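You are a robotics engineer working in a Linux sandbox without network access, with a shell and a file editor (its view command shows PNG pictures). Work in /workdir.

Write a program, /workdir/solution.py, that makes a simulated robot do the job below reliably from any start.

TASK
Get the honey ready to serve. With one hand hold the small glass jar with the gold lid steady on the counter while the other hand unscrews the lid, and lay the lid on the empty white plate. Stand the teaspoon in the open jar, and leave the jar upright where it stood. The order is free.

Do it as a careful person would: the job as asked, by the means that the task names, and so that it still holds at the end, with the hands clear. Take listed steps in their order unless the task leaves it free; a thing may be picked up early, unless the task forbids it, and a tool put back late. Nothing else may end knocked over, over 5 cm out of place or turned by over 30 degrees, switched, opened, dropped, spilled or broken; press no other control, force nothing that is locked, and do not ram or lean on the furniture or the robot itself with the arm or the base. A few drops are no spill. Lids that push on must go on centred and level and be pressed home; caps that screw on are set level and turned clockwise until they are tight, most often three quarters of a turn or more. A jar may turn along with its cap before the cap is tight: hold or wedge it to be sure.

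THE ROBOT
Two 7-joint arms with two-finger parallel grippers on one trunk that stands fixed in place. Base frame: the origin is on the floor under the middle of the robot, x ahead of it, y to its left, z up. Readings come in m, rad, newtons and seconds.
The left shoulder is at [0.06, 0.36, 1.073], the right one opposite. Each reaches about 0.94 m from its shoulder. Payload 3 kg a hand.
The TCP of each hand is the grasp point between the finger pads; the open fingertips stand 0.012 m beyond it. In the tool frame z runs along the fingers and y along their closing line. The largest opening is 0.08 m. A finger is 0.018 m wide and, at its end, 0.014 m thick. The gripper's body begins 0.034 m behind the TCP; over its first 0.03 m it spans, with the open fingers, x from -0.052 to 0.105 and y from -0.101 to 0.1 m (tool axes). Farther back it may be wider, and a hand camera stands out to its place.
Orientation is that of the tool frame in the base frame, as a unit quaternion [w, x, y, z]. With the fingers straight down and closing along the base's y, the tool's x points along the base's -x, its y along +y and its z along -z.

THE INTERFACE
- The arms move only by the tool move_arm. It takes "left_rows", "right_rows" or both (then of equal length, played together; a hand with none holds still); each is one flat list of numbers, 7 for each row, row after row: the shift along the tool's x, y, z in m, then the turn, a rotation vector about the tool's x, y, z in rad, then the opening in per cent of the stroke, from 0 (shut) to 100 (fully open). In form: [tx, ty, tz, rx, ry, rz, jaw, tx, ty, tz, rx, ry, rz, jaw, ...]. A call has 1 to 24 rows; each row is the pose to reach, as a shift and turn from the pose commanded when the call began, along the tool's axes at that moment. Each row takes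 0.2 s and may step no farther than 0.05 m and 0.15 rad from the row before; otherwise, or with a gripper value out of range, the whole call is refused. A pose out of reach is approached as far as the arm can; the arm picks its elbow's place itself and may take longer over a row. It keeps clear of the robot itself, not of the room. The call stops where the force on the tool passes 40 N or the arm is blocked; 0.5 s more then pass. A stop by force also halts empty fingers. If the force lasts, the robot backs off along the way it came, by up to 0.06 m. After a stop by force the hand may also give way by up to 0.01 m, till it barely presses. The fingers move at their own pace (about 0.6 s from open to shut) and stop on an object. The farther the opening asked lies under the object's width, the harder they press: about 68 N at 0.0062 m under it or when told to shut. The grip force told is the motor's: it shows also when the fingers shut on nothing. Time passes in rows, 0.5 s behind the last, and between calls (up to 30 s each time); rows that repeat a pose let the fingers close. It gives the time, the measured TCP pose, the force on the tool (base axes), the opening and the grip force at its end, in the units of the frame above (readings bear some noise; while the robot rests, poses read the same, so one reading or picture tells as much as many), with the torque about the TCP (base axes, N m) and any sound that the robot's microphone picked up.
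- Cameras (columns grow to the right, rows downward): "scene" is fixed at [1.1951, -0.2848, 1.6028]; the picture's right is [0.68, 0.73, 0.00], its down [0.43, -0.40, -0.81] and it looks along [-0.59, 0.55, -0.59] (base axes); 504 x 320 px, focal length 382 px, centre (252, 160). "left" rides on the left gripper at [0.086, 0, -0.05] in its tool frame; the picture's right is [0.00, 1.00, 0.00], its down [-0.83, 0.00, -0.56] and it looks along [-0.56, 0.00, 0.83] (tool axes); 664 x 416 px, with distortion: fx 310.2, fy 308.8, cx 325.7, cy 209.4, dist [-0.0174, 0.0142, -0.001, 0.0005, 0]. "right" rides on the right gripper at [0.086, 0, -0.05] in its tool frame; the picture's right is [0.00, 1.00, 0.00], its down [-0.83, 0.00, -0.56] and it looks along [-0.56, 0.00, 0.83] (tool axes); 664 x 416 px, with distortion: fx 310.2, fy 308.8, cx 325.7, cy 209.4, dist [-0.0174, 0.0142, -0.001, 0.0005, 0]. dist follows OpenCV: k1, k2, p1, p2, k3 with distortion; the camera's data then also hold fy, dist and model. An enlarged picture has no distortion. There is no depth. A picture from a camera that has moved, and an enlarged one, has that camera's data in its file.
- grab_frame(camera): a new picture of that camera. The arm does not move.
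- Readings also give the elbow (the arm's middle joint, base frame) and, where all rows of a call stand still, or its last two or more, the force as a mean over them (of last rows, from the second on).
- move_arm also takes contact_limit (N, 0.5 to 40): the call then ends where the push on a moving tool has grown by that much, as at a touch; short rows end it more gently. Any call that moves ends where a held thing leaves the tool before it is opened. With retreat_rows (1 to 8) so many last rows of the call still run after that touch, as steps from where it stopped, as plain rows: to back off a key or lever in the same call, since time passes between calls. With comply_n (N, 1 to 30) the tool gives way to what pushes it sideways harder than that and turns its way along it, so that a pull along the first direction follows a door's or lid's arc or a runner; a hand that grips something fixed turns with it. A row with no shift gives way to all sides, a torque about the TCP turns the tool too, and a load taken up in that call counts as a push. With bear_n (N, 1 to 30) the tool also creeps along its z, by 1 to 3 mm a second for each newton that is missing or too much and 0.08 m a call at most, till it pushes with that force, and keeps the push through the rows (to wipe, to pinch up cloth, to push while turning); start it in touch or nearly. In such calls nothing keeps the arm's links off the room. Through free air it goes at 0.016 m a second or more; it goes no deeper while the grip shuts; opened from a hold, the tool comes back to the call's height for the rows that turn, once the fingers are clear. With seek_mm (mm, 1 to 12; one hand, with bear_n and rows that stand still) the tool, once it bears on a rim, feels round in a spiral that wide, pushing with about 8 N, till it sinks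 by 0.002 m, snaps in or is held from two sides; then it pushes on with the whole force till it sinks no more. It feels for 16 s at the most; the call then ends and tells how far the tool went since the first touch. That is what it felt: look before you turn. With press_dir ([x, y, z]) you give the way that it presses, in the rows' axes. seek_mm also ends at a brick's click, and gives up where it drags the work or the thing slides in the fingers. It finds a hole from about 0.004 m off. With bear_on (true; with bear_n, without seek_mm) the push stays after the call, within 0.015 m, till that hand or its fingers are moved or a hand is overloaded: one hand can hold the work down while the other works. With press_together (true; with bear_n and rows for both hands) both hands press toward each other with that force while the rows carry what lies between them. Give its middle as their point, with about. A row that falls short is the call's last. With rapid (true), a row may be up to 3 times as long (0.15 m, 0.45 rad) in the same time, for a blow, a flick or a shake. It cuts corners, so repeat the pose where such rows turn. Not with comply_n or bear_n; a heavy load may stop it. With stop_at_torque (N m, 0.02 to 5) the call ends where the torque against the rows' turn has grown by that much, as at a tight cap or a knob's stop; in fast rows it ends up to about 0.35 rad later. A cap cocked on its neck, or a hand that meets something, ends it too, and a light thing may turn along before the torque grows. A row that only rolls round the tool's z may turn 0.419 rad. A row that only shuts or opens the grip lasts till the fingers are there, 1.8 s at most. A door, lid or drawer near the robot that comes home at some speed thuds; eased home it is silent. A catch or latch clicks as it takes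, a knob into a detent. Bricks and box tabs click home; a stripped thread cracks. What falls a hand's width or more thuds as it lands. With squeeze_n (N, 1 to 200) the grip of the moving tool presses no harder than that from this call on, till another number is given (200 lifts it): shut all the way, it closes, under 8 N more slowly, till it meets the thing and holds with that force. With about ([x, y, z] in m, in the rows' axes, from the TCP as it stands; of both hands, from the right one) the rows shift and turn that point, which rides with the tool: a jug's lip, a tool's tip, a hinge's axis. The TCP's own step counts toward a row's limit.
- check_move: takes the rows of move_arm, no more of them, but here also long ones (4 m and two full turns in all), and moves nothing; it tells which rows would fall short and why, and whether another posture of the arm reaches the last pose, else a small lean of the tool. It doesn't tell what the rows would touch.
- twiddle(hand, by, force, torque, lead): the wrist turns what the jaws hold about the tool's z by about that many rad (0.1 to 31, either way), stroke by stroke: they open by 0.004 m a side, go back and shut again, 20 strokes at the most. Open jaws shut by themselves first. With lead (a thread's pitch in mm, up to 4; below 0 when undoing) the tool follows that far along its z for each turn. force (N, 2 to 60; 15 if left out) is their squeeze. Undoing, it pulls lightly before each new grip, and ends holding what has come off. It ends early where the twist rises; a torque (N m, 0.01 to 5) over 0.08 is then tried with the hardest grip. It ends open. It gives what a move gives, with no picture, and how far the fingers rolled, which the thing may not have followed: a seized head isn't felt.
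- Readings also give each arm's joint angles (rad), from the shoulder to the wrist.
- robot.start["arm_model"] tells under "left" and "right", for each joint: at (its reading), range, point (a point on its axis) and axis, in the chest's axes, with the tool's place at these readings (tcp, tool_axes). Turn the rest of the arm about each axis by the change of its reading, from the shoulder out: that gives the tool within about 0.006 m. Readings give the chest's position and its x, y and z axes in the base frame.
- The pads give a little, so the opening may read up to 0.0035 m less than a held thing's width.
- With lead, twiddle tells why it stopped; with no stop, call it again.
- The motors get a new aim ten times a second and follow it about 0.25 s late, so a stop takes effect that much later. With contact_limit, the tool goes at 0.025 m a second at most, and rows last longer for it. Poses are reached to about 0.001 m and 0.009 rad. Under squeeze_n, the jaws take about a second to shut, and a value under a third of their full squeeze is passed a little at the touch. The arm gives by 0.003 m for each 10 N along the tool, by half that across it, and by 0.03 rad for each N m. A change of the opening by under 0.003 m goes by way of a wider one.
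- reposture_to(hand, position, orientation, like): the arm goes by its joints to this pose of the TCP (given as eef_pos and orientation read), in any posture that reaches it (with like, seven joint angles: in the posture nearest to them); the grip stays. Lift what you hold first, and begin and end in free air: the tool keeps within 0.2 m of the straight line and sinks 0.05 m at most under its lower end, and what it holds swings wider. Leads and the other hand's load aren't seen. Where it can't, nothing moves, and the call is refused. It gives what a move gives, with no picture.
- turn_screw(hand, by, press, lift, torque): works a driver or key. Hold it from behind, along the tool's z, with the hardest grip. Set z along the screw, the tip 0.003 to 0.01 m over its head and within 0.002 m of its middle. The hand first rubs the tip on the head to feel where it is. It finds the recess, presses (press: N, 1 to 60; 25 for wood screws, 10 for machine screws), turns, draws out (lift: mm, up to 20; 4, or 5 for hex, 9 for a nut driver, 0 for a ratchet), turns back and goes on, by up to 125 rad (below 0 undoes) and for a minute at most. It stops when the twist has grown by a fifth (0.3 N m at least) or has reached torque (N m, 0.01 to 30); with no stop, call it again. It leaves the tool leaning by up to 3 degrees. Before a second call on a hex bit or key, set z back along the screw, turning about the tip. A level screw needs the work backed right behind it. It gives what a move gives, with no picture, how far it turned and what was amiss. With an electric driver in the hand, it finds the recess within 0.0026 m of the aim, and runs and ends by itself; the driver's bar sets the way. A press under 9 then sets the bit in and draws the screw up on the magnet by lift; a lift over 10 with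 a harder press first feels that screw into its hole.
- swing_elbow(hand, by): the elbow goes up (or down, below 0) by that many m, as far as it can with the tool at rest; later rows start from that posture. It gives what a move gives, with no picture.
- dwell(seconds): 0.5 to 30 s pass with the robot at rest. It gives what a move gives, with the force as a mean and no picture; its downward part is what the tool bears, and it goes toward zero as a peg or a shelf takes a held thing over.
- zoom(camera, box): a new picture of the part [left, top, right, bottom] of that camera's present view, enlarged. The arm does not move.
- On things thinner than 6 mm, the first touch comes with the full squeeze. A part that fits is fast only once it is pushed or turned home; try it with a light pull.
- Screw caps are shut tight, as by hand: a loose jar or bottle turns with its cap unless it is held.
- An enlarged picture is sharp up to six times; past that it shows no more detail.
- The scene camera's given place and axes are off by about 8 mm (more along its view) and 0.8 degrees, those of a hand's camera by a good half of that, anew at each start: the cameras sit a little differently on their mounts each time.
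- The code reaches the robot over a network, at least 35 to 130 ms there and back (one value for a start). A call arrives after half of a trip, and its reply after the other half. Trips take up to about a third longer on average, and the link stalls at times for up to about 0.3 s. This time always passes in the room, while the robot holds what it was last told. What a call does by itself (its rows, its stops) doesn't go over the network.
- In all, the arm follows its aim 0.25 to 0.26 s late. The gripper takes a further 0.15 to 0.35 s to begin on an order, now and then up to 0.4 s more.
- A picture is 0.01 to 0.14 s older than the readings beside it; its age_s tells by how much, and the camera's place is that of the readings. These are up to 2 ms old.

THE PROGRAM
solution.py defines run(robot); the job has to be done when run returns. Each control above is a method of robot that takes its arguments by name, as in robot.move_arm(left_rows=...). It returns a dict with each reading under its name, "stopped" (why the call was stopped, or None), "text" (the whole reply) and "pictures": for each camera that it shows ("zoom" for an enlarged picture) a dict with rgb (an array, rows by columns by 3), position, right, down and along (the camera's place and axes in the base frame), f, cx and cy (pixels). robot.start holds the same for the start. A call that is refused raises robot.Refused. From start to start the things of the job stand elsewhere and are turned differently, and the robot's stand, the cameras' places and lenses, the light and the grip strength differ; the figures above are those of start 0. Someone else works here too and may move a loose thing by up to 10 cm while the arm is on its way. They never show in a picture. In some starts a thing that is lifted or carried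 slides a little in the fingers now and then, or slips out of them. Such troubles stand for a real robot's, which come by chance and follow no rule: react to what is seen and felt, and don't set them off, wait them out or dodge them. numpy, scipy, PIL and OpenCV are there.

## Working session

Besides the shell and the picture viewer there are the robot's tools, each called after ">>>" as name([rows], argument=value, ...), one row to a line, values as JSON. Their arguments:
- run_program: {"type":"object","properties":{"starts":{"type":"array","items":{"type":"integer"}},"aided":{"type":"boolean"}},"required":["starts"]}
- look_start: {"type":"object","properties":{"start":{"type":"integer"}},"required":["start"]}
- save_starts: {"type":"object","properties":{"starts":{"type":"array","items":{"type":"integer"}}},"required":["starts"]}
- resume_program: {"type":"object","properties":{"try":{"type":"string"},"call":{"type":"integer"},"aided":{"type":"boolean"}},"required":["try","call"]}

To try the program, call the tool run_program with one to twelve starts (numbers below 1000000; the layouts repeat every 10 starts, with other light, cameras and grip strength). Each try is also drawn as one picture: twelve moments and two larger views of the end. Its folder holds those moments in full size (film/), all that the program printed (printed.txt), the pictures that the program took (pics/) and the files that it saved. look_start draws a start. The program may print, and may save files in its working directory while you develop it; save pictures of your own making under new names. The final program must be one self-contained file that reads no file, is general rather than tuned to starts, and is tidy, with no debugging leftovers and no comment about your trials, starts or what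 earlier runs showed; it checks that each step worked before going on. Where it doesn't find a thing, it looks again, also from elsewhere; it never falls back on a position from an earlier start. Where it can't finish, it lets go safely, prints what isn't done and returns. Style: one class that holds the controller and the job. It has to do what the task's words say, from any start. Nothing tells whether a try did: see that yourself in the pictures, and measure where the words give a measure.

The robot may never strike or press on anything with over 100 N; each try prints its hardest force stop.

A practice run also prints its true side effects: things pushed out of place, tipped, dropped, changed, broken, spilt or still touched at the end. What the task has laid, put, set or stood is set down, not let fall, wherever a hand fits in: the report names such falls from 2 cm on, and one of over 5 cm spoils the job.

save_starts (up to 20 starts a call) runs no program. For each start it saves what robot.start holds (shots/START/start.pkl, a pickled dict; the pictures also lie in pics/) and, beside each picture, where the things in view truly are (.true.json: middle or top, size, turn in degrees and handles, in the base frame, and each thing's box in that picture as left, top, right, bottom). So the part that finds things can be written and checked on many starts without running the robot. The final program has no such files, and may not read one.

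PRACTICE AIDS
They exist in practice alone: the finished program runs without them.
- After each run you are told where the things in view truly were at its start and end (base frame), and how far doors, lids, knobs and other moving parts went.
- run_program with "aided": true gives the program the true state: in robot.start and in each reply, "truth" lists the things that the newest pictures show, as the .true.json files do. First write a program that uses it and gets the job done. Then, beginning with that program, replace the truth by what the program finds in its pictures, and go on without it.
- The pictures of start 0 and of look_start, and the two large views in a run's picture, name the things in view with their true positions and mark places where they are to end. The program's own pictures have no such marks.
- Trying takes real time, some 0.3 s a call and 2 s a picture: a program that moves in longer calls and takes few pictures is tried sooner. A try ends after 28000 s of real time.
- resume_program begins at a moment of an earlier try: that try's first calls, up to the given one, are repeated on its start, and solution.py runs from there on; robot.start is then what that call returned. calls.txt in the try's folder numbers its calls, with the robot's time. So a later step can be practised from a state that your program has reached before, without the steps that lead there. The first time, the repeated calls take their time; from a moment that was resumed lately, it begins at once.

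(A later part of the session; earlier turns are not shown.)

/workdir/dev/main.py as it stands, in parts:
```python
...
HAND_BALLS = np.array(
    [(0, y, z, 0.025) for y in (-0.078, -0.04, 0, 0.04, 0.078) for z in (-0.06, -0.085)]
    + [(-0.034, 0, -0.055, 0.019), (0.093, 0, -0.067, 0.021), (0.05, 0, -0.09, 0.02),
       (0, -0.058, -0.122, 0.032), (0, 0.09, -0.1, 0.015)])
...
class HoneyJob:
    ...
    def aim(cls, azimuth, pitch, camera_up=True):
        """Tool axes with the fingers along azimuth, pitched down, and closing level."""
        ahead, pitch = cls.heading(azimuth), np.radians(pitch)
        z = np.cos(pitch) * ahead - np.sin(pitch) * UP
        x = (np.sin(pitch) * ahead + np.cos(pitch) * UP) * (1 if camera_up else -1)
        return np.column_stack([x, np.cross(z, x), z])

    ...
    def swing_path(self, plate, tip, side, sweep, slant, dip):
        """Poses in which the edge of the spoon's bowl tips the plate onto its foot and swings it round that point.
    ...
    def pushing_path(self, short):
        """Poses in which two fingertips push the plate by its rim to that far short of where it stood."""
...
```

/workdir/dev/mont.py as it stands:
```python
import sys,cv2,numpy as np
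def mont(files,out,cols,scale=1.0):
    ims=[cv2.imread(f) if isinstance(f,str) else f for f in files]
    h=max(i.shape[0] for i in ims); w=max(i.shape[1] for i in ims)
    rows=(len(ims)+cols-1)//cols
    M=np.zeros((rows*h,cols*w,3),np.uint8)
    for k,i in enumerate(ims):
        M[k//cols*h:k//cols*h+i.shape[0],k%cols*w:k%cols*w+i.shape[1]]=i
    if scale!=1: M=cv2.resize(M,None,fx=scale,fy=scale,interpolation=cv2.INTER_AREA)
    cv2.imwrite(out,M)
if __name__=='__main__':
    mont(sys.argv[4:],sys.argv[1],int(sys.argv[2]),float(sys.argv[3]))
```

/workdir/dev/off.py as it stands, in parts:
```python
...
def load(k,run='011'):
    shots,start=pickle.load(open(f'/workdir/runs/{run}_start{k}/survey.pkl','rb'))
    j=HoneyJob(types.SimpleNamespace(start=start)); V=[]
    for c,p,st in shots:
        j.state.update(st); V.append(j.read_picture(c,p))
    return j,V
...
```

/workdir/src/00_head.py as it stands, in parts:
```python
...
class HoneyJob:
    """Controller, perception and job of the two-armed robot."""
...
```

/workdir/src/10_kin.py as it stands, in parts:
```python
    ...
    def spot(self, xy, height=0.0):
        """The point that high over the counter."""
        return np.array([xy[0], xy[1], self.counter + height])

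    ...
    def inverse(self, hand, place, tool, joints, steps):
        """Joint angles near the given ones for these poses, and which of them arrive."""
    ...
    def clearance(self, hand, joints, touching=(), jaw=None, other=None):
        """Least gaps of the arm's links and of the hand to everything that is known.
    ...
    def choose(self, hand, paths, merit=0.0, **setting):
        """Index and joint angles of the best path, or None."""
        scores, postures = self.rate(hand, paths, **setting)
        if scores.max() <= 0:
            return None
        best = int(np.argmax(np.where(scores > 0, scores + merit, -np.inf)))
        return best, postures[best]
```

```bash
cd /workdir; cat src/60_jar.py src/40_track.py
```

```text
    # ------------------------------------------------------------- the jar

    def hold_pose(self, jar, azimuth, lift=0.0):
        return self.spot(jar, HOLD_HEIGHT + lift) - 0.004 * self.heading(azimuth), self.aim(azimuth, HOLD_PITCH)

    def take_jar(self, hand, azimuth, posture):
        self.travel(hand, posture)
        self.sight("jar", self.look(hand))
        self.free_move(hand, *self.way_in(*self.hold_pose(self.at["jar"], azimuth))[1], step=0.02)
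        self.sight("jar", self.look(hand))
        self.unsure["jar"] = self.at["jar"]
        self.free_move(hand, *self.hold_pose(self.at["jar"], azimuth), step=0.005, contact_limit=5)
        self.grasp(hand, "jar")
        del self.unsure["jar"]

    def press_jar_down(self, hand):
        place, tool = self.pose(hand)
        self.play(hand, [(place, tool)] * 5, bear_n=10, press_dir=(-tool.T @ UP).tolist(), bear_on=True)

    def plan_carrying(self, goal):
        """Hand, azimuth, first posture and line to carry the jar unturned round other things to the goal, or None."""
        way = goal - self.at["jar"]
        aside = np.array([-way[1], way[0]]) / (np.linalg.norm(way) + 1e-6)
        parts = np.linspace(0, 1, 13)[:, None]
        bows = (0, 0.03, -0.03, 0.06, -0.06, 0.1, -0.1)
        lines = [self.at["jar"] + parts * way + bow * np.sin(np.pi * parts) * aside for bow in bows]
        for line in sorted(lines, key=lambda line: -np.minimum(self.room_for("jar", line), JAR_RADIUS + 0.02).sum()):
            plans = []
            for hand in HANDS if line[:, 0].min() > min(self.front + 0.05, *line[[0, -1], 0]) - 0.001 else ():
                azimuths = -SIDE[hand] * np.arange(-30, 136, 15)
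                paths = [self.way_in(*self.hold_pose(line[0], azimuth))
                         + [self.hold_pose(place, azimuth, CARRY_LIFT) for place in line[::2]]
                         + self.way_in(*self.hold_pose(goal, azimuth))[::-1] for azimuth in azimuths]
                scores, postures = self.rate(hand, paths, touching=("jar",), other=False)
                if scores.max() > 0:
                    plans.append((scores.max(), hand, azimuths[scores.argmax()], postures[scores.argmax(), 0], line))
            if plans:
                return max(plans, key=lambda plan: plan[0])[1:]
        return None

    def carry_jar(self, plan):
        if plan is None:
            raise Setback("there is no way to carry the jar where it is wanted")
        hand, azimuth, posture, line = plan
        self.park(OTHER[hand])
        self.take_jar(hand, azimuth, posture)
        self.homes.setdefault("jar", self.at["jar"])
        self.free_move(hand, self.pose(hand)[0] + CARRY_LIFT * UP, step=0.006)
        corners = [self.pose(hand)] + [self.hold_pose(place, azimuth, CARRY_LIFT) for place in line[1:]]
        poses = self.along(corners, 0.015)
        self.check_free(hand, self.play(hand, poses + poses[-1:], contact_limit=4))
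        if not self.touch_down(hand, CARRY_LIFT + 0.008):
            raise Setback("the jar has found no footing")
        self.let_go(hand)

    def plan_making_room(self, suits):
        """A plan to carry the jar to a free spot near the work spot for which suits() holds, or None."""
        stood = self.at["jar"]
        spots = self.free_spots("jar", 0.75 * WORK_SPOT + 0.25 * stood, 0.15)
        for spot in spots[:4] + spots[4:40:6]:
            self.note("jar", spot)
            self.things["jar"].append((*spot, JAR_RADIUS + 0.02, self.counter + JAR_HEIGHT))
            suitable = suits()
            self.note("jar", stood)
            plan = suitable and self.plan_carrying(spot)
            if plan:
                return plan
        return None

    def return_jar(self):
        self.carry_jar(self.plan_carrying(self.homes["jar"]))

    def plate_hand(self):
        return "left" if self.at["plate"][1] > 0 else "right"

    def plate_bearing(self):
        """The azimuth from that hand's shoulder to the plate."""
        x, y = self.at["plate"] - self.chains[self.plate_hand()]["points"][1, :2]
        return np.degrees(np.arctan2(y, x))

    def plate_nearer(self, by):
        return self.at["plate"] - by * self.heading(self.plate_bearing())[:2]

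    def lid_pose(self, azimuth, lift=0.0):
        return self.spot(self.at["jar"], LID_TOP + lift), self.aim(azimuth, LID_PITCH)

    def plan_strokes(self, hold_azimuth, hold_posture):
        """First and last azimuth of the widest strokes that clear the holding hand, and a posture; or None."""
        swings = [hold_azimuth + 180 + np.array([first, first + sweep]) for sweep in (2 * WIDEST_SWING, 50, 35)
                  for first in np.unique(np.linspace(-WIDEST_SWING, WIDEST_SWING - sweep, 3))]
        paths = [self.way_in(*self.lid_pose((first + last) / 2))
                 + [self.lid_pose(first + part * (last - first)) for part in (0.25, 0, 0.25, 0.5, 0.75, 1)]
                 for first, last in swings]
        choice = self.choose(self.plate_hand(), paths, merit=np.ptp(swings, axis=1) / 40,
                             touching=("jar", "hand"), other=hold_posture)
        return choice and (*swings[choice[0]], choice[1][0])

    def plan_holding(self):
        """Azimuth and first posture of a hold on the jar that lets the hand on the plate's side work, or None."""
        holder = OTHER[self.plate_hand()]
        azimuths = -SIDE[holder] * np.arange(40, 131, 10)
        paths = [self.way_in(*self.hold_pose(self.at["jar"], azimuth)) for azimuth in azimuths]
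        scores, postures = self.rate(holder, paths, touching=("jar",), other=False)
        plans = []
        for n in np.flatnonzero(scores > 0):
            strokes = self.plan_strokes(azimuths[n], postures[n, -1])
            if strokes:
                plans.append((scores[n] + (strokes[1] - strokes[0]) / 40, azimuths[n], postures[n, 0]))
        return max(plans, key=lambda plan: plan[0])[1:] if plans else None

    def open_jar(self):
        """Hold the jar down with one hand and unscrew the lid with the hand on the plate's side."""
        opener = self.plate_hand()
        plan = self.plan_holding()
        if plan is None:
            return self.carry_jar(self.plan_making_room(self.plan_holding))
        self.park(opener)
        self.take_jar(OTHER[opener], *plan)
        self.press_jar_down(OTHER[opener])
        strokes = self.plan_strokes(plan[0], self.joints(OTHER[opener]))
        if strokes is None:
            raise Setback("the lid is out of reach")
        first, last, posture = strokes
        self.travel(opener, posture)
        self.sight("jar", self.look(opener))
        self.free_move(opener, *self.lid_pose((first + last) / 2, 0.02), step=0.015)
        self.free_move(opener, *self.lid_pose((first + last) / 2), step=0.004, contact_limit=4)
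        self.unscrew(opener, first, last)
        self.jar_open = True
        self.carry_lid(opener)
        self.free_move(opener, *self.lid_pose((first + last) / 2, 0.025), turn=0.08)
        self.free_move(opener, self.pose(opener)[0] - 0.05 * self.pose(opener)[1][:, 2], step=0.015)

    def unscrew(self, hand, first, last):
        """Turn the lid anticlockwise, stroke by stroke, till a light pull lifts it off."""
        for _ in range(int(720 / (last - first))):
            rise, next_rise = np.minimum(THREAD_PITCH / 360 * (self.lid_turned + np.array([0, last - first])), 0.003)
            self.free_move(hand, *self.lid_pose(first, rise))
            self.grasp(hand, "lid")
            self.free_move(hand, *self.lid_pose(last, next_rise), turn=0.09)
            self.lid_turned += last - first
            if self.lid_turned >= 270:
                if not self.shift(hand, 0.015 * UP, step=0.001, contact_limit=4):
                    return
                self.free_move(hand, *self.lid_pose(last, next_rise))
                self.press_jar_down(OTHER[hand])
            self.held[hand] = None
            self.set_jaw(hand, OPENING)
        raise Setback("the lid does not come off")

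    # ------------------------------------------------------------- the lid

    def lid_paths(self, place):
        """Ways to come down on a place with the lid, or on the lid, from all sides."""
        return [[(self.spot(place, height), self.aim(azimuth, LID_PITCH))
                 for height in (HOVER, 0.08, PLATE_WELL + LID_HEIGHT)] for azimuth in range(-150, 181, 15)]

    def plan_laying(self, hand, offs=(0, 0.02, 0.03, 0.04), **setting):
        """The pose that lays the lid on the plate, as near its middle as may be, and the first posture; or None."""
        for off in offs:
            paths = self.lid_paths(self.plate_nearer(off))
            choice = self.choose(hand, paths, seeds=6, touching=("plate", "counter", "lid"), **setting)
            if choice is not None:
                return paths[choice[0]][-1], choice[1][0]
        return None

    def lay_lid(self):
        hand = self.holder_of("lid")
        plan = self.plan_laying(hand)
        if plan is None:
            self.park(OTHER[hand])
            plan = self.plan_laying(hand)
        if plan is None:
            return self.put_away()
        (place, tool), posture = plan
        self.travel(hand, posture)
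        self.sight("plate", self.look(hand))
        self.free_move(hand, place + 0.025 * UP, tool, step=0.02)
        if not self.touch_down(hand, 0.035):
            raise Setback("the lid has not met the plate")
        self.let_go(hand)
        self.lid_set_down = True

    def pick_lid(self):
        hand = self.plate_hand()
        self.park(OTHER[hand])
        paths = self.lid_paths(self.at["lid"])
        choice = (self.choose(hand, paths, seeds=6, touching=("counter", "lid"))
                  or self.choose(hand, paths, seeds=6, touching=("plate", "counter", "lid")))
        if choice is None:
            return self.clear_jar_from("lid")
        self.travel(hand, choice[1][0])
        self.sight("lid", self.look(hand))
        self.free_move(hand, self.spot(self.at["lid"], 0.045), paths[choice[0]][-1][1], step=0.02)
        self.touch_down(hand, 0.035)
        self.grasp(hand, "lid")
        self.carry_lid(hand)
        self.free_move(hand, self.pose(hand)[0] + 0.06 * UP, step=0.012)

    def clear_jar_from(self, name):
        """Make room for the hand by a thing that can't be picked up."""
        if self.apart("jar", self.at[name]) > 0.2:
            raise Setback(f"the {name} is out of reach")
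        self.carry_jar(self.plan_making_room(lambda: self.apart("jar", self.at[name]) > 0.2))

    # ------------------------------------------------------- keeping track

    def note(self, name, place, margin=0.04):
        """Remember where a thing is, and its bulk as upright cylinders; the counter round it counts as free."""
        self.at[name] = place
        self.unsure.pop(name, None)
        radius, top = BULK[name]
        middles = [place] if name != "spoon" else [place[:2] + along * self.heading(place[2])[:2]
                                                   for along in np.linspace(-0.056, 0.056, 5)]
        self.things[name] = [(*middle, radius, self.counter + top) for middle in middles]
        if name == "jar" and self.spoon_stands:
            self.things[name].append((*place, 0.045, self.counter + SPOON_LENGTH + 0.005))
        cells = self.window(None, 0, MAP_CELL)[..., :2]
        for middle in middles:
            self.bare |= np.linalg.norm(cells - middle, axis=2) < radius + margin
        free = (self.bare | (cells[..., 0] < self.front + 0.04)).astype(np.uint8)
        self.room = cv2.distanceTransform(free, cv2.DIST_L2, 5) * MAP_CELL

    def apart(self, name, place):
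        return np.linalg.norm(self.at[name][:2] - place[:2])

    def room_for(self, name, places):
        """Level gap from each of these places to the other things and the clutter."""
        spots = np.array([self.spot(place) for place in places])
        posts = [post for other, thing in self.things.items() if other != name for post in thing]
        return np.minimum(self.gap_to_posts(spots[:, None], np.zeros(1), posts), self.room_at(spots))

    def free_spots(self, name, near, wanted_gap):
        """Free places on the counter: those near `near`, with room all round and clear of the edge first."""
        spots = self.grid((self.front + 0.08, -0.36), (0.85 - self.front - 0.08, 0.76), 0.04).reshape(-1, 3)[:, :2]
        gaps = self.room_for(name, spots)
        costs = (np.linalg.norm(spots - near[:2], axis=1) - 2 * np.minimum(gaps, wanted_gap)
                 - 1.5 * np.minimum(spots[:, 0] - self.front, wanted_gap))
        return [spots[n] for n in np.argsort(costs) if gaps[n] > 0.09]

    def free_hands(self):
        return [hand for hand in HANDS if not self.held[hand]]

    def holder_of(self, name):
        return next((hand for hand in HANDS if self.held[hand] == name), None)

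    def tour(self, stray=0.0):
        """Views of the whole counter within reach, from places up to `stray` off the usual ones."""
        views = []
        for hand in self.free_hands():
            if not self.held[OTHER[hand]]:
                self.park(OTHER[hand])
            for x, y, azimuth, pitch, camera_up in TOUR:
                place = self.spot((x, y * SIDE[hand]) + self.rng.uniform(-stray, stray, 2), 0.31)
                choice = self.choose(hand, [[(place, self.aim(azimuth * SIDE[hand], pitch, camera_up))]])
                if choice is not None:
                    self.travel(hand, choice[1][0])
                    views.append(self.look(hand))
        return views

    @staticmethod
    def viewpoint(target, tool, distance):
        """The pose with these tool axes from which the hand's camera has the target in the middle."""
        dip = np.radians(CAMERA_DIP)
        return target - tool @ (CAMERA_AT + distance * np.array([-np.sin(dip), 0, np.cos(dip)])), tool

    def look_at(self, place):
        """A list with a view of a place, as straight from above as a free hand can take it."""
        hands = sorted(self.free_hands(), key=lambda hand: -SIDE[hand] * place[1])
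        for pitch, hand in itertools.product((90 - CAMERA_DIP, 40, 22), hands):
            in_the_way = len(hands) == 2 and np.linalg.norm(self.pose(OTHER[hand])[0][:2] - place) < 0.4
            paths = [[self.viewpoint(self.spot(place), self.aim(azimuth, pitch), 0.32)]
                     for azimuth in range(-150, 181, 30)]
            choice = self.choose(hand, paths, seeds=6, other=False if in_the_way else None)
            if choice is not None:
                if in_the_way:
                    self.park(OTHER[hand])
                self.travel(hand, choice[1][0])
                return [self.look(hand)]
        return []

    def sight(self, name, view):
        """Take a last look at a thing; the step is off if the thing isn't where it was."""
        before = self.at[name]
        found = self.find(name, [view], before)
        if found is None:
            self.unsure[name] = before[:2]
            raise Setback(f"the {name} is not to be seen where it was")
        self.note(name, found)
        if self.apart(name, before) > 0.015 or name == "spoon" and np.cos(np.radians(found[2] - before[2])) < 0.97:
            raise Setback(f"the {name} is not where it was")

    def found_at_jar(self, name):
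        """Look whether the lid is on the jar or the spoon in it, and note that."""
        views = self.look_at(self.at["jar"])
        if not views:
            raise Setback("no camera can look down on the jar")
        if name == "lid":
            self.jar_open = self.find_lid(views, LID_TOP, self.at["jar"]) is None
            return not self.jar_open
        closer = self.look_closer(views[0], self.spot(self.at["jar"], JAR_HEIGHT), 0.12)
        self.sight("jar", views[0])
        self.spoon_stands = self.spoon_in_jar(closer)
        self.note("jar", self.at["jar"])
        return self.spoon_stands

    def searches(self, name, near):
        """Ever more views in which to look for a thing, and where in them: first round where it was."""
        views = []
        if name == "plate" and near is not None:
            views.append(self.look_from_afar(near))
            yield views, near
        for shift in ((0, 0), (0.09, 0.08), (0.06, -0.12), (-0.07, 0.02)) if near is not None else ():
            views += self.look_at(near + shift)
            if views:
                yield views, near
        yield views + self.tour(stray=0.05) + [self.look_from_afar(AREA_MIDDLE, 0.8)], None

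    def locate(self):
        """Find a thing whose place is unsure."""
        name = next(name for name in BULK if name in self.unsure)
        near = self.unsure[name]
        if name in ("lid", "spoon") and near is not None and self.apart("jar", near) < 0.1:
            if self.jar_open and self.found_at_jar(name):
                del self.unsure[name]
                return
        for views, place in self.searches(name, near):
            found = self.find(name, views, place)
            if found is not None:
                return self.note(name, found)
        raise Setback(f"the {name} is not to be seen")

    def survey(self):
        """Calibrate the cameras, map the counter and find the things."""
        views = [self.look(camera) for camera in CAMERAS] + [self.look_from_afar(AREA_MIDDLE, 0.6)]
        self.calibrate(views)
        views += self.tour()
        self.calibrate(views)
        self.map_counter(views)
        self.unsure = dict.fromkeys(("jar", "plate", "spoon"))
        self.surveyed = True
        for name in list(self.unsure):
            found = self.find(name, views)
            if found is None:
                return
            self.note(name, found, margin=0.04 + BULK[name][1])

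    def inspect(self):
        self.unsure.update({name: self.at[name] for name in ("jar", "plate", "lid")})
        self.inspected = True
```

```bash
cd /workdir; ls runs | tail -30; ls -la runs/055_start72 runs/055_start92; grep -n "==\|SETBACK\|plan_swing\|TRUTH side" runs/055_start72/log.txt | cut -c1-170 | tail -120
```

```text
052_start41
052_start43
052_start44
052_start45
052_start46
052_start47
052_start48
052_start49
052_start50
053_start53
053_start54
053_start55
053_start56
053_start57
053_start58
053_start59
053_start60
054_start100
054_start101
054_start103
054_start104
054_start105
054_start106
054_start107
054_start108
054_start109
055_start62
055_start72
055_start82
055_start92
runs/055_start72:
total 27260
drwxr-xr-x   2 agent agent     4096 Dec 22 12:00 .
drwxr-xr-x 126 agent agent     4096 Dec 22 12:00 ..
-rw-r--r--   1 agent agent     8138 Jan  1  1970 calls.txt
-rw-r--r--   1 agent agent 22592068 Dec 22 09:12 extra.pkl
-rw-r--r--   1 agent agent  2028220 Jan  1  1970 film.png
-rw-r--r--   1 agent agent    46348 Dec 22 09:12 log.txt
-rw-r--r--   1 agent agent      443 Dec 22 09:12 printed.txt
-rw-r--r--   1 agent agent  3214196 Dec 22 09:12 snaps.pkl
-rw-r--r--   1 agent agent       70 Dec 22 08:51 solution.py

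runs/055_start92:
total 33516
drwxr-xr-x   2 agent agent     4096 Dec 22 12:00 .
drwxr-xr-x 126 agent agent     4096 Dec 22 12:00 ..
-rw-r--r--   1 agent agent     8956 Jan  1  1970 calls.txt
-rw-r--r--   1 agent agent 28390253 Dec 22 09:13 extra.pkl
-rw-r--r--   1 agent agent  1991278 Jan  1  1970 film.png
-rw-r--r--   1 agent agent    49443 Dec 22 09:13 log.txt
-rw-r--r--   1 agent agent      121 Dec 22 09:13 printed.txt
-rw-r--r--   1 agent agent  3848282 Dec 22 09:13 snaps.pkl
-rw-r--r--   1 agent agent       70 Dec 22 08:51 solution.py
2:[0 0s]    TRUTH side plate [1.112 0.196 0.935] 111.0 0
4:[0 0s] == survey [] 
5:[9 4s] == tour [] 
23:[38 44s] == fetch_spoon [] 
24:[38 44s] == carry_jar [] 
27:[40 79s] == take_jar ['left', np.int64(-60)] 
47:[55 110s] == locate [] ['jar']
51:[59 114s] == fetch_spoon [] 
52:[59 114s] == pick_spoon ['left', (44, True, 0)] 
64:[70 138s] == swing_plate [] 
65:[70 138s]     plan_swing 1.74 [38. 25. 32.] turned 0
78:[81 154s]     plan_swing 2.06 [38. 25. 32.] turned 0
82:[83 158s]    TRUTH side plate [1.094 0.185 0.935] 85.0 0
87:[87 162s] == swing_plate [] 
88:[87 162s]     plan_swing 1.84 [38. 15. 38.] turned -28
99:[97 171s]     plan_swing 2.17 [38. 15. 38.] turned -28
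103:[99 176s]    TRUTH side plate [1.078 0.202 0.937] 112.0 3
106:[100 178s]    TRUTH side plate [1.078 0.202 0.935] 112.0 0
109:[103 179s] == swing_plate [] 
110:[103 179s]     plan_swing 2.33 [64. 35. 32.] turned 1
121:[113 188s]     plan_swing 2.34 [64. 35. 32.] turned 1
124:[115 194s]    TRUTH side plate [1.051 0.197 0.935] 74.0 0
129:[119 197s] == swing_plate [] 
130:[119 197s]     plan_swing 2.66 [38. 15. 38.] turned -35
141:[129 207s]     plan_swing 2.56 [50. 15. 38.] turned -35
145:[131 213s]    TRUTH side plate [1.041 0.208 0.935] 93.0 0
150:[135 216s] == swing_plate [] 
151:[135 216s]     plan_swing 2.78 [50. 15. 38.] turned -18
162:[145 225s]     plan_swing 2.71 [38. 25. 38.] turned -18
166:[147 230s]    TRUTH side plate [1.03  0.221 0.937] 114.0 2
169:[148 233s]    TRUTH side plate [1.03  0.221 0.935] 114.0 0
172:[151 234s] == swing_plate [] 
173:[151 234s]     plan_swing 2.89 [80. 35. 32.] turned 2
180:[159 242s]     plan_swing 2.92 [80. 35. 38.] turned 2
184:[161 248s]    TRUTH side plate [0.993 0.222 0.935] 62.0 0
189:[165 252s] == swing_plate [] 
190:[165 252s]     plan_swing -1.0 [80. 15. 32.] turned -46
191:[165 252s] == put_away [] 
210:[176 278s] == locate [] ['spoon']
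213:[179 280s] == fetch_spoon [] 
214:[179 280s] == pick_spoon ['left', (44, True, 0)] 
227:[191 310s] == swing_plate [] 
228:[191 310s]     plan_swing 1.73 [64. 15. 38.] turned -46
241:[202 326s]     plan_swing 2.23 [64. 15. 38.] turned -46
245:[204 332s]    TRUTH side plate [0.981 0.234 0.935] 83.0 0
250:[208 335s] == swing_plate [] 
251:[208 335s]     plan_swing 2.36 [64. 15. 38.] turned -25
262:[218 344s]     plan_swing -1.0 [80. 15. 32.] turned -25
263:[218 344s] SETBACK swing_plate the spoon has turned too far in the fingers
264:[218 344s] == recover [] 
267:[219 346s] == swing_plate [] 
268:[219 346s]     plan_swing -1.0 [80. 15. 32.] turned -25
269:[219 346s] == put_away [] 
289:[230 374s] == locate [] ['spoon']
295:[236 384s] == fetch_spoon [] 
296:[236 384s] == pick_spoon ['left', (44, True, 0)] 
311:[249 416s] == swing_plate [] 
312:[249 416s]     plan_swing 1.98 [64. 15. 38.] turned -25
325:[260 428s]     plan_swing 2.45 [64. 15. 38.] turned -25
329:[262 433s]    TRUTH side plate [0.952 0.253 0.935] 127.0 1
334:[266 437s] == swing_plate [] 
335:[266 437s]     plan_swing 2.86 [41. 35. 35.] turned 16
342:[274 444s]     plan_swing 2.94 [41. 35. 38.] turned 16
346:[276 449s]    TRUTH side plate [0.933 0.241 0.936] 98.0 2
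349:[277 451s]    TRUTH side plate [0.933 0.241 0.935] 98.0 0
352:[280 452s] == put_away [] 
372:[291 478s] == locate [] ['spoon']
378:[297 489s] == open_jar [] 
379:[297 489s] == take_jar ['right', np.int64(90)] 
393:[313 519s] == unscrew ['left', np.float64(235.0), np.float64(305.0)] 
419:[331 565s] == lay_lid [] 
440:[344 591s] == release_jar [] 
444:[347 596s] == locate [] ['lid', 'jar']
450:[353 605s] == locate [] ['lid']
455:[358 611s] == push_plate_back [] 
456:[358 611s] SETBACK push_plate_back the plate can't be pushed back
457:[358 611s] == recover [] 
458:[358 611s] == push_plate_back [] 
459:[358 611s] SETBACK push_plate_back the plate can't be pushed back
460:[358 611s] == recover [] 
461:[358 611s] == push_plate_back [] 
462:[358 611s] SETBACK push_plate_back the plate can't be pushed back
463:[358 611s] == recover [] 
464:[358 611s] == push_plate_back [] 
465:[358 611s] SETBACK push_plate_back the plate can't be pushed back
466:[358 611s] == recover [] 
467:[358 611s] == wind_up [] 
468:[358 611s] == recover [] 
469:[358 611s] == push_plate_back [] 
470:[358 611s] SETBACK push_plate_back the plate can't be pushed back
471:[358 611s] == recover [] 
472:[358 611s] == return_jar [] 
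473:[358 611s] == carry_jar [] 
476:[360 618s] == take_jar ['right', np.int64(60)] 
494:[376 654s] == locate [] ['jar']
```

```bash
cd /workdir; grep -n "==\|SETBACK\|plan_swing\|TRUTH side" runs/055_start82/log.txt | cut -c1-170 | grep -v "locate\|recover" | tail -100; echo; grep -n "==\|SETBACK\|plan_swing\|TRUTH side" runs/055_start92/log.txt | cut -c1-170 | grep -v "locate\|recover" | tail -100; nproc; free -g
```

```text
2:[0 0s]    TRUTH side plate [1.112 0.196 0.935] 111.0 0
5:[0 0s] == survey [] 
6:[9 5s] == tour [] 
23:[38 43s] == fetch_spoon [] 
24:[38 43s] == carry_jar [] 
27:[40 78s] == take_jar ['left', np.int64(-60)] 
52:[59 113s] == fetch_spoon [] 
53:[59 113s] == pick_spoon ['left', (44, True, 0)] 
66:[70 137s] == swing_plate [] 
67:[70 137s]     plan_swing 1.83 [38. 25. 32.] turned 0
78:[80 152s]     plan_swing 2.22 [38. 25. 32.] turned 0
82:[82 157s]    TRUTH side plate [1.102 0.187 0.935] 95.0 0
87:[86 161s] == swing_plate [] 
88:[86 161s]     plan_swing 1.93 [26. 15. 38.] turned -16
99:[96 171s]     plan_swing 2.27 [26. 15. 38.] turned -16
102:[98 176s]    TRUTH side plate [1.094 0.2   0.936] 113.0 1
107:[102 180s] == swing_plate [] 
108:[102 180s]     plan_swing 2.3 [50. 25. 32.] turned 2
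119:[112 189s]     plan_swing 2.42 [50. 25. 32.] turned 2
123:[114 195s]    TRUTH side plate [1.077 0.189 0.935] 88.0 0
128:[118 199s] == swing_plate [] 
129:[118 199s]     plan_swing 1.76 [50. 15. 38.] turned -23
140:[128 208s]     plan_swing 2.0 [50. 15. 38.] turned -23
144:[130 214s]    TRUTH side plate [1.054 0.209 0.939] 125.0 5
147:[131 216s]    TRUTH side plate [1.055 0.21  0.935] 125.0 0
150:[134 217s] == swing_plate [] 
151:[134 217s]     plan_swing 2.68 [80. 35. 32.] turned 14
162:[144 227s]     plan_swing 2.72 [80. 35. 32.] turned 14
166:[146 233s]    TRUTH side plate [1.043 0.204 0.935] 107.0 0
171:[150 237s] == swing_plate [] 
172:[150 237s]     plan_swing 2.16 [64. 15. 38.] turned -3
183:[160 248s]     plan_swing 2.89 [26. 25. 38.] turned -3
187:[162 253s]    TRUTH side plate [1.033 0.216 0.936] 127.0 1
192:[166 256s] == swing_plate [] 
193:[166 256s]     plan_swing 2.9 [80. 35. 35.] turned 16
200:[174 264s]     plan_swing 2.91 [80. 35. 38.] turned 16
204:[176 270s]    TRUTH side plate [1.031 0.215 0.935] 123.0 0
209:[180 274s] == swing_plate [] 
210:[180 274s]     plan_swing 2.8 [80. 25. 38.] turned 13
221:[190 284s]     plan_swing 2.88 [80. 35. 38.] turned 13
229:[196 295s] == put_away [] 
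238:[200 306s] SETBACK put_away the spoon has slipped out of the left hand
247:[207 316s] == fetch_spoon [] 
248:[207 316s] == pick_spoon ['left', (44, True, 0)] 
262:[219 348s] == swing_plate [] 
263:[219 348s]     plan_swing 2.56 [80. 35. 32.] turned 10
281:[232 365s]     plan_swing 2.91 [80. 35. 38.] turned 10
285:[234 372s]    TRUTH side plate [1.014 0.207 0.935] 100.0 0
290:[238 376s] == swing_plate [] 
291:[238 376s]     plan_swing 1.81 [64. 15. 38.] turned -12
302:[248 386s]     plan_swing -1.0 [80. 15. 32.] turned -12
303:[248 386s] SETBACK swing_plate the spoon has turned too far in the fingers
307:[249 388s] == swing_plate [] 
308:[249 388s]     plan_swing -1.0 [80. 15. 32.] turned -12
309:[249 388s] == put_away [] 
335:[266 425s] == fetch_spoon [] 
336:[266 425s] == pick_spoon ['left', (44, True, 0)] 
350:[279 458s] == swing_plate [] 
351:[279 458s]     plan_swing 1.7 [64. 15. 38.] turned -12
364:[290 470s]     plan_swing 2.79 [38. 15. 38.] turned -12
368:[292 475s]    TRUTH side plate [0.996 0.225 0.937] 131.0 2
371:[293 477s]    TRUTH side plate [0.997 0.225 0.935] 131.0 0
374:[296 478s] == swing_plate [] 
375:[296 478s]     plan_swing 2.88 [80. 25. 38.] turned 20
382:[304 486s]     plan_swing 2.91 [80. 15. 38.] turned 20
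386:[306 492s]    TRUTH side plate [0.961 0.221 0.935] 82.0 0
391:[310 496s] == swing_plate [] 
392:[310 496s]     plan_swing 2.3 [35. 15. 38.] turned -26
401:[319 505s]     plan_swing 2.59 [35. 15. 38.] turned -26
405:[321 510s]    TRUTH side plate [0.947 0.237 0.937] 107.0 2
408:[322 512s]    TRUTH side plate [0.948 0.237 0.935] 107.0 0
411:[325 513s] == put_away [] 
437:[342 553s] == open_jar [] 
438:[342 553s] == take_jar ['right', np.int64(100)] 
453:[357 580s] == unscrew ['left', np.float64(245.0), np.float64(295.0)] 
490:[383 639s] == lay_lid [] 
512:[396 664s] == release_jar [] 
525:[408 683s] == push_plate_back [] 
526:[408 683s] SETBACK push_plate_back the plate can't be pushed back
528:[408 683s] == push_plate_back [] 
529:[408 683s] SETBACK push_plate_back the plate can't be pushed back
531:[408 683s] == push_plate_back [] 
532:[408 683s] SETBACK push_plate_back the plate can't be pushed back
534:[408 683s] == push_plate_back [] 
535:[408 683s] SETBACK push_plate_back the plate can't be pushed back
537:[408 683s] == wind_up [] 
539:[408 683s] == push_plate_back [] 
540:[408 683s] SETBACK push_plate_back the plate can't be pushed back
542:[408 683s] == return_jar [] 
543:[408 683s] == carry_jar [] 
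546:[410 690s] == take_jar ['right', np.int64(60)] 

2:[0 0s]    TRUTH side plate [1.112 0.196 0.935] 111.0 0
5:[0 0s] == survey [] 
6:[9 5s] == tour [] 
23:[38 45s] == fetch_spoon [] 
24:[38 45s] == carry_jar [] 
27:[40 80s] == take_jar ['left', np.int64(-60)] 
51:[59 116s] == fetch_spoon [] 
52:[59 116s] == pick_spoon ['left', (44, True, 0)] 
64:[70 140s] == swing_plate [] 
65:[70 140s]     plan_swing 1.82 [38. 25. 32.] turned 0
78:[81 156s]     plan_swing 2.05 [38. 25. 32.] turned 0
82:[83 161s]    TRUTH side plate [1.109 0.193 0.935] 106.0 0
87:[87 165s] == swing_plate [] 
88:[87 165s]     plan_swing 1.97 [38. 15. 38.] turned -3
97:[96 174s]     plan_swing 1.9 [38. 15. 38.] turned -3
100:[98 179s]    TRUTH side plate [1.108 0.195 0.935] 108.0 0
105:[102 183s] == put_away [] 
129:[118 220s] == fetch_spoon [] 
130:[118 220s] == pick_spoon ['left', (44, True, 0)] 
145:[131 256s] == swing_plate [] 
146:[131 256s]     plan_swing 1.88 [38. 15. 38.] turned -3
159:[142 268s]     plan_swing 2.18 [38. 15. 38.] turned -3
163:[144 273s]    TRUTH side plate [1.094 0.21  0.939] 135.0 5
166:[145 276s]    TRUTH side plate [1.094 0.211 0.935] 135.0 0
169:[148 277s] == swing_plate [] 
170:[148 277s]     plan_swing 2.36 [50. 35. 32.] turned 25
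181:[158 287s]     plan_swing 2.36 [50. 35. 32.] turned 25
185:[160 293s]    TRUTH side plate [1.067 0.199 0.939] 97.0 5
188:[161 296s]    TRUTH side plate [1.067 0.198 0.935] 96.0 0
191:[164 297s] == swing_plate [] 
192:[164 297s]     plan_swing 2.5 [38. 15. 38.] turned -12
203:[174 307s]     plan_swing 2.39 [26. 25. 38.] turned -12
207:[176 312s]    TRUTH side plate [1.056 0.21  0.939] 116.0 4
210:[177 315s]    TRUTH side plate [1.057 0.21  0.935] 116.0 0
213:[180 316s] == swing_plate [] 
214:[180 316s]     plan_swing 2.47 [80. 35. 32.] turned 7
221:[188 323s]     plan_swing 2.53 [80. 35. 32.] turned 7
225:[190 330s]    TRUTH side plate [1.037 0.204 0.935] 88.0 0
230:[194 334s] == swing_plate [] 
231:[194 334s]     plan_swing 2.71 [38. 15. 38.] turned -19
242:[204 344s]     plan_swing 2.58 [38. 25. 38.] turned -19
246:[206 350s]    TRUTH side plate [1.021 0.22  0.938] 115.0 4
249:[207 352s]    TRUTH side plate [1.021 0.221 0.935] 115.0 0
252:[210 354s] == swing_plate [] 
253:[210 354s]     plan_swing 2.88 [80. 35. 35.] turned 11
260:[218 361s]     plan_swing 2.93 [80. 35. 38.] turned 11
264:[220 368s]    TRUTH side plate [0.985 0.222 0.935] 63.0 0
269:[224 372s] == swing_plate [] 
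270:[224 372s]     plan_swing 2.72 [26. 15. 38.] turned -34
281:[234 382s]     plan_swing 2.27 [26. 25. 38.] turned -34
285:[236 387s]    TRUTH side plate [0.975 0.234 0.938] 81.0 3
288:[237 389s]    TRUTH side plate [0.976 0.234 0.935] 81.0 0
291:[240 390s] == swing_plate [] 
292:[240 390s]     plan_swing 2.66 [26. 25. 38.] turned -15
299:[248 398s]     plan_swing 2.66 [26. 25. 38.] turned -15
303:[250 403s]    TRUTH side plate [0.968 0.245 0.939] 98.0 4
306:[251 406s]    TRUTH side plate [0.968 0.245 0.935] 98.0 0
309:[254 407s] == put_away [] 
333:[270 444s] == open_jar [] 
334:[270 444s] == take_jar ['right', np.int64(90)] 
347:[285 472s] == unscrew ['left', np.float64(235.0), np.float64(305.0)] 
373:[303 522s] == lay_lid [] 
395:[316 549s] == release_jar [] 
409:[329 568s] == push_plate_back [] 
416:[336 582s]    TRUTH side plate [1.035 0.222 0.935] 98.0 0
419:[337 586s]    TRUTH side plate [1.076 0.207 0.936] 98.0 1
431:[348 599s] == fetch_spoon [] 
432:[348 599s] == pick_spoon ['left', (25, True, 0)] 
446:[360 626s] == stand_spoon [] 
455:[364 631s] == post_watcher ['right', np.int64(-105)] 
459:[367 638s] == aim_spoon ['left', np.int64(-105)] 
476:[379 659s] == found_at_jar ['spoon'] 
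485:[388 672s] == return_jar [] 
486:[388 672s] == carry_jar [] 
487:[388 672s] == take_jar ['left', np.int64(-90)] 
515:[411 717s] == inspect [] 
524:[420 725s] == wind_up [] 
2
               total        used        free      shared  buff/cache   available
Mem:               3           0           3           0           0           3
Swap:              0           0           0
```

```bash
cd /workdir/dev; ls ../shots/2; cat >> off.py <<'EOF'

def snap2(folder,n):
    k=int(folder.split('start')[1])%10
    start=pickle.load(open(f'/workdir/shots/{k}/start.pkl','rb'))
    j=HoneyJob(types.SimpleNamespace(start=start))
    S=pickle.load(open(f'/workdir/runs/{folder}/snaps.pkl','rb'))
    j.__dict__.update(pickle.loads(S[n])); return j
def explain(j,hand,path,seeds=40,**setting):
    chain=j.chains[hand]
    spread=j.rng.uniform(-1,1,(seeds,7))*[0.9,0.4,1.1,0.5,2.6,0.9,2.6]
    q=np.clip(np.array([0.3,0.2,0,1.8,0,1.2,-0.7])+spread,chain['low'],chain['high'])
    alive=np.ones(seeds,bool)
    for k,(p,t) in enumerate(path):
        a,arr=j.inverse(hand,np.tile(p,(seeds,1)),np.tile(t,(seeds,1,1)),q,12 if k else 36)
        ag,hg=j.clearance(hand,a,**setting); lim=np.minimum(a-chain['low'],chain['high']-a).min(axis=1)
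        step=np.abs(a-q).max(axis=1) if k else np.zeros(seeds)
        ok=dict(arr=arr,arm=ag>0.015,hand=hg>0.003,lim=lim>0.08,elbow=a[:,3]>0.55,step=step<1)
        print(k,p.round(3),'alive',alive.sum(),{n:int((alive&~v).sum()) for n,v in ok.items()},'best arm %.3f hand %.3f'%(ag[alive&arr].max(initial=-9),hg[alive&arr].max(initial=-9)))
        for v in ok.values(): alive&=v
        q=a
    print('end alive',alive.sum()); return q[alive]
EOF
cat > t60.py <<'EOF'
from off import *
j=snap2('055_start72',358)
print(j.at,j.homes,j.counter)
j.state['right_joint angles']=j.choose('right',[[(j.spot((0.42,-0.42),0.34),j.aim(0,90,False))]],other=False)[1][0]
for short in (0.02,0.028,0.036):
    print('short',short); explain(j,'left',j.pushing_path(short),touching=("plate","lid"),jaw=0.03)
j=snap2('055_start72',165)
print(j.at,j.spoon_in_hand,np.degrees(np.arctan2(*j.spoon_in_hand[::2])))
for sweep in (26,50):
  for slant,dip in ((15,38),(25,35)):
    print(sweep,slant,dip); path=j.swing_path(j.at['plate'],j.spoon_in_hand,-1,sweep,slant,dip); print(path[0][1].round(2))
    print('lowest',min(path[2][0][2]+HAND_BALLS[:,:3]@path[2][1][2]-HAND_BALLS[:,3])-j.counter)
    explain(j,'left',path,touching=("plate","spoon","counter"),jaw=0,other=False)
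EOF
python t60.py
```

```text
pics
start.pkl
{'jar': array([0.7218, 0.1209]), 'plate': array([0.932, 0.24 ]), 'spoon': array([  0.7119,  -0.1159, 332.    ]), 'lid': array([0.9323, 0.24  ])} {'jar': array([0.8452, 0.1356]), 'plate': array([1.112, 0.194])} 0.9239659102419618
short 0.02
0 [0.807 0.272 1.069] alive 40 {'arr': 17, 'arm': 0, 'hand': 0, 'lim': 26, 'elbow': 0, 'step': 0} best arm 0.149 hand 0.077
1 [0.807 0.272 0.949] alive 14 {'arr': 0, 'arm': 0, 'hand': 0, 'lim': 1, 'elbow': 0, 'step': 0} best arm 0.050 hand 0.014
2 [0.987 0.226 0.949] alive 13 {'arr': 13, 'arm': 13, 'hand': 0, 'lim': 0, 'elbow': 1, 'step': 13} best arm -9.000 hand -9.000
3 [0.972 0.23  0.949] alive 0 {'arr': 0, 'arm': 0, 'hand': 0, 'lim': 0, 'elbow': 0, 'step': 0} best arm -9.000 hand -9.000
4 [0.918 0.243 0.999] alive 0 {'arr': 0, 'arm': 0, 'hand': 0, 'lim': 0, 'elbow': 0, 'step': 0} best arm -9.000 hand -9.000
5 [0.918 0.243 1.084] alive 0 {'arr': 0, 'arm': 0, 'hand': 0, 'lim': 0, 'elbow': 0, 'step': 0} best arm -9.000 hand -9.000
end alive 0
short 0.028
0 [0.807 0.272 1.069] alive 40 {'arr': 18, 'arm': 0, 'hand': 0, 'lim': 31, 'elbow': 0, 'step': 0} best arm 0.148 hand 0.077
1 [0.807 0.272 0.949] alive 9 {'arr': 0, 'arm': 0, 'hand': 0, 'lim': 0, 'elbow': 0, 'step': 0} best arm 0.026 hand 0.014
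2 [0.979 0.228 0.949] alive 9 {'arr': 0, 'arm': 9, 'hand': 0, 'lim': 0, 'elbow': 9, 'step': 9} best arm 0.002 hand 0.014
3 [0.965 0.232 0.949] alive 0 {'arr': 0, 'arm': 0, 'hand': 0, 'lim': 0, 'elbow': 0, 'step': 0} best arm -9.000 hand -9.000
4 [0.911 0.245 0.999] alive 0 {'arr': 0, 'arm': 0, 'hand': 0, 'lim': 0, 'elbow': 0, 'step': 0} best arm -9.000 hand -9.000
5 [0.911 0.245 1.084] alive 0 {'arr': 0, 'arm': 0, 'hand': 0, 'lim': 0, 'elbow': 0, 'step': 0} best arm -9.000 hand -9.000
end alive 0
short 0.036
0 [0.807 0.272 1.069] alive 40 {'arr': 14, 'arm': 0, 'hand': 0, 'lim': 21, 'elbow': 0, 'step': 0} best arm 0.148 hand 0.077
1 [0.807 0.272 0.949] alive 19 {'arr': 0, 'arm': 0, 'hand': 0, 'lim': 0, 'elbow': 0, 'step': 0} best arm 0.048 hand 0.014
2 [0.972 0.23  0.949] alive 19 {'arr': 0, 'arm': 19, 'hand': 0, 'lim': 0, 'elbow': 0, 'step': 18} best arm 0.014 hand 0.014
3 [0.957 0.234 0.949] alive 0 {'arr': 0, 'arm': 0, 'hand': 0, 'lim': 0, 'elbow': 0, 'step': 0} best arm -9.000 hand -9.000
4 [0.903 0.247 0.999] alive 0 {'arr': 0, 'arm': 0, 'hand': 0, 'lim': 0, 'elbow': 0, 'step': 0} best arm -9.000 hand -9.000
5 [0.903 0.247 1.084] alive 0 {'arr': 0, 'arm': 0, 'hand': 0, 'lim': 0, 'elbow': 0, 'step': 0} best arm -9.000 hand -9.000
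end alive 0
{'jar': array([0.7202, 0.1212]), 'plate': array([0.992, 0.222]), 'spoon': array([  0.674,  -0.068, 306.   ])} [0.0882 0.     0.0713] 51.052207429212665
26 15 38
[[ 0.53  0.6   0.6 ]
 [ 0.66  0.16 -0.74]
 [-0.54  0.78 -0.31]]
lowest 0.010354776075327754
0 [0.728 0.209 1.04 ] alive 40 {'arr': 9, 'arm': 3, 'hand': 0, 'lim': 14, 'elbow': 0, 'step': 0} best arm 0.115 hand 0.042
1 [0.827 0.195 1.025] alive 26 {'arr': 1, 'arm': 0, 'hand': 0, 'lim': 1, 'elbow': 0, 'step': 0} best arm 0.100 hand 0.048
2 [0.827 0.195 1.002] alive 25 {'arr': 0, 'arm': 0, 'hand': 0, 'lim': 0, 'elbow': 0, 'step': 0} best arm 0.077 hand 0.048
3 [0.829 0.19  1.002] alive 25 {'arr': 0, 'arm': 0, 'hand': 0, 'lim': 0, 'elbow': 0, 'step': 0} best arm 0.077 hand 0.044
4 [0.83  0.186 1.002] alive 25 {'arr': 0, 'arm': 0, 'hand': 0, 'lim': 0, 'elbow': 0, 'step': 0} best arm 0.077 hand 0.040
5 [0.833 0.182 1.002] alive 25 {'arr': 0, 'arm': 0, 'hand': 0, 'lim': 0, 'elbow': 0, 'step': 0} best arm 0.077 hand 0.037
6 [0.836 0.178 1.002] alive 25 {'arr': 0, 'arm': 0, 'hand': 0, 'lim': 0, 'elbow': 0, 'step': 0} best arm 0.077 hand 0.034
7 [0.836 0.178 1.03 ] alive 25 {'arr': 0, 'arm': 0, 'hand': 0, 'lim': 0, 'elbow': 0, 'step': 0} best arm 0.095 hand 0.034
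end alive 25
26 25 35
[[ 0.45  0.54  0.72]
 [ 0.75  0.2  -0.62]
 [-0.48  0.82 -0.31]]
lowest 0.003814298814779349
0 [0.728 0.195 1.036] alive 40 {'arr': 12, 'arm': 0, 'hand': 0, 'lim': 21, 'elbow': 0, 'step': 0} best arm 0.111 hand 0.027
1 [0.827 0.18  1.021] alive 19 {'arr': 0, 'arm': 0, 'hand': 0, 'lim': 0, 'elbow': 0, 'step': 0} best arm 0.077 hand 0.024
2 [0.827 0.18  0.998] alive 19 {'arr': 0, 'arm': 2, 'hand': 0, 'lim': 0, 'elbow': 0, 'step': 0} best arm 0.071 hand 0.024
3 [0.828 0.176 0.998] alive 17 {'arr': 0, 'arm': 0, 'hand': 0, 'lim': 0, 'elbow': 0, 'step': 0} best arm 0.066 hand 0.020
4 [0.83  0.171 0.998] alive 17 {'arr': 0, 'arm': 0, 'hand': 0, 'lim': 0, 'elbow': 0, 'step': 0} best arm 0.062 hand 0.016
5 [0.832 0.167 0.998] alive 17 {'arr': 0, 'arm': 0, 'hand': 0, 'lim': 0, 'elbow': 0, 'step': 0} best arm 0.058 hand 0.013
6 [0.835 0.163 0.998] alive 17 {'arr': 0, 'arm': 0, 'hand': 0, 'lim': 0, 'elbow': 0, 'step': 0} best arm 0.054 hand 0.011
7 [0.835 0.163 1.026] alive 17 {'arr': 0, 'arm': 0, 'hand': 0, 'lim': 0, 'elbow': 0, 'step': 0} best arm 0.063 hand 0.011
end alive 17
50 15 38
[[ 0.5   0.58  0.64]
 [ 0.65  0.23 -0.72]
 [-0.57  0.78 -0.26]]
lowest 0.007960753063405601
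0 [0.731 0.2   1.04 ] alive 40 {'arr': 12, 'arm': 8, 'hand': 0, 'lim': 17, 'elbow': 0, 'step': 0} best arm 0.108 hand 0.033
1 [0.83  0.186 1.025] alive 23 {'arr': 0, 'arm': 0, 'hand': 0, 'lim': 0, 'elbow': 0, 'step': 0} best arm 0.093 hand 0.033
2 [0.83  0.186 1.002] alive 23 {'arr': 0, 'arm': 0, 'hand': 0, 'lim': 0, 'elbow': 0, 'step': 0} best arm 0.070 hand 0.033
3 [0.834 0.177 1.002] alive 23 {'arr': 0, 'arm': 0, 'hand': 0, 'lim': 0, 'elbow': 0, 'step': 0} best arm 0.070 hand 0.027
4 [0.839 0.17  1.002] alive 23 {'arr': 0, 'arm': 0, 'hand': 0, 'lim': 0, 'elbow': 0, 'step': 0} best arm 0.070 hand 0.022
5 [0.846 0.164 1.002] alive 23 {'arr': 0, 'arm': 0, 'hand': 0, 'lim': 0, 'elbow': 0, 'step': 0} best arm 0.070 hand 0.020
6 [0.854 0.16  1.002] alive 23 {'arr': 0, 'arm': 0, 'hand': 0, 'lim': 0, 'elbow': 0, 'step': 0} best arm 0.070 hand 0.022
7 [0.854 0.16  1.03 ] alive 23 {'arr': 0, 'arm': 0, 'hand': 0, 'lim': 0, 'elbow': 0, 'step': 0} best arm 0.077 hand 0.022
end alive 23
50 25 35
[[ 0.42  0.51  0.75]
 [ 0.74  0.28 -0.61]
 [-0.52  0.81 -0.26]]
lowest 0.0010208666830306967
0 [0.73  0.186 1.036] alive 40 {'arr': 17, 'arm': 2, 'hand': 0, 'lim': 26, 'elbow': 0, 'step': 0} best arm 0.104 hand 0.018
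1 [0.829 0.171 1.021] alive 14 {'arr': 0, 'arm': 0, 'hand': 0, 'lim': 0, 'elbow': 0, 'step': 0} best arm 0.064 hand 0.009
2 [0.829 0.171 0.998] alive 14 {'arr': 0, 'arm': 1, 'hand': 0, 'lim': 0, 'elbow': 0, 'step': 0} best arm 0.058 hand 0.009
3 [0.833 0.163 0.998] alive 13 {'arr': 0, 'arm': 0, 'hand': 0, 'lim': 0, 'elbow': 0, 'step': 0} best arm 0.050 hand 0.003
4 [0.839 0.156 0.998] alive 13 {'arr': 0, 'arm': 0, 'hand': 13, 'lim': 0, 'elbow': 0, 'step': 0} best arm 0.043 hand 0.000
5 [0.846 0.15  0.998] alive 0 {'arr': 0, 'arm': 0, 'hand': 0, 'lim': 0, 'elbow': 0, 'step': 0} best arm -9.000 hand -9.000
6 [0.854 0.146 0.998] alive 0 {'arr': 0, 'arm': 0, 'hand': 0, 'lim': 0, 'elbow': 0, 'step': 0} best arm -9.000 hand -9.000
7 [0.854 0.146 1.026] alive 0 {'arr': 0, 'arm': 0, 'hand': 0, 'lim': 0, 'elbow': 0, 'step': 0} best arm -9.000 hand -9.000
end alive 0
```

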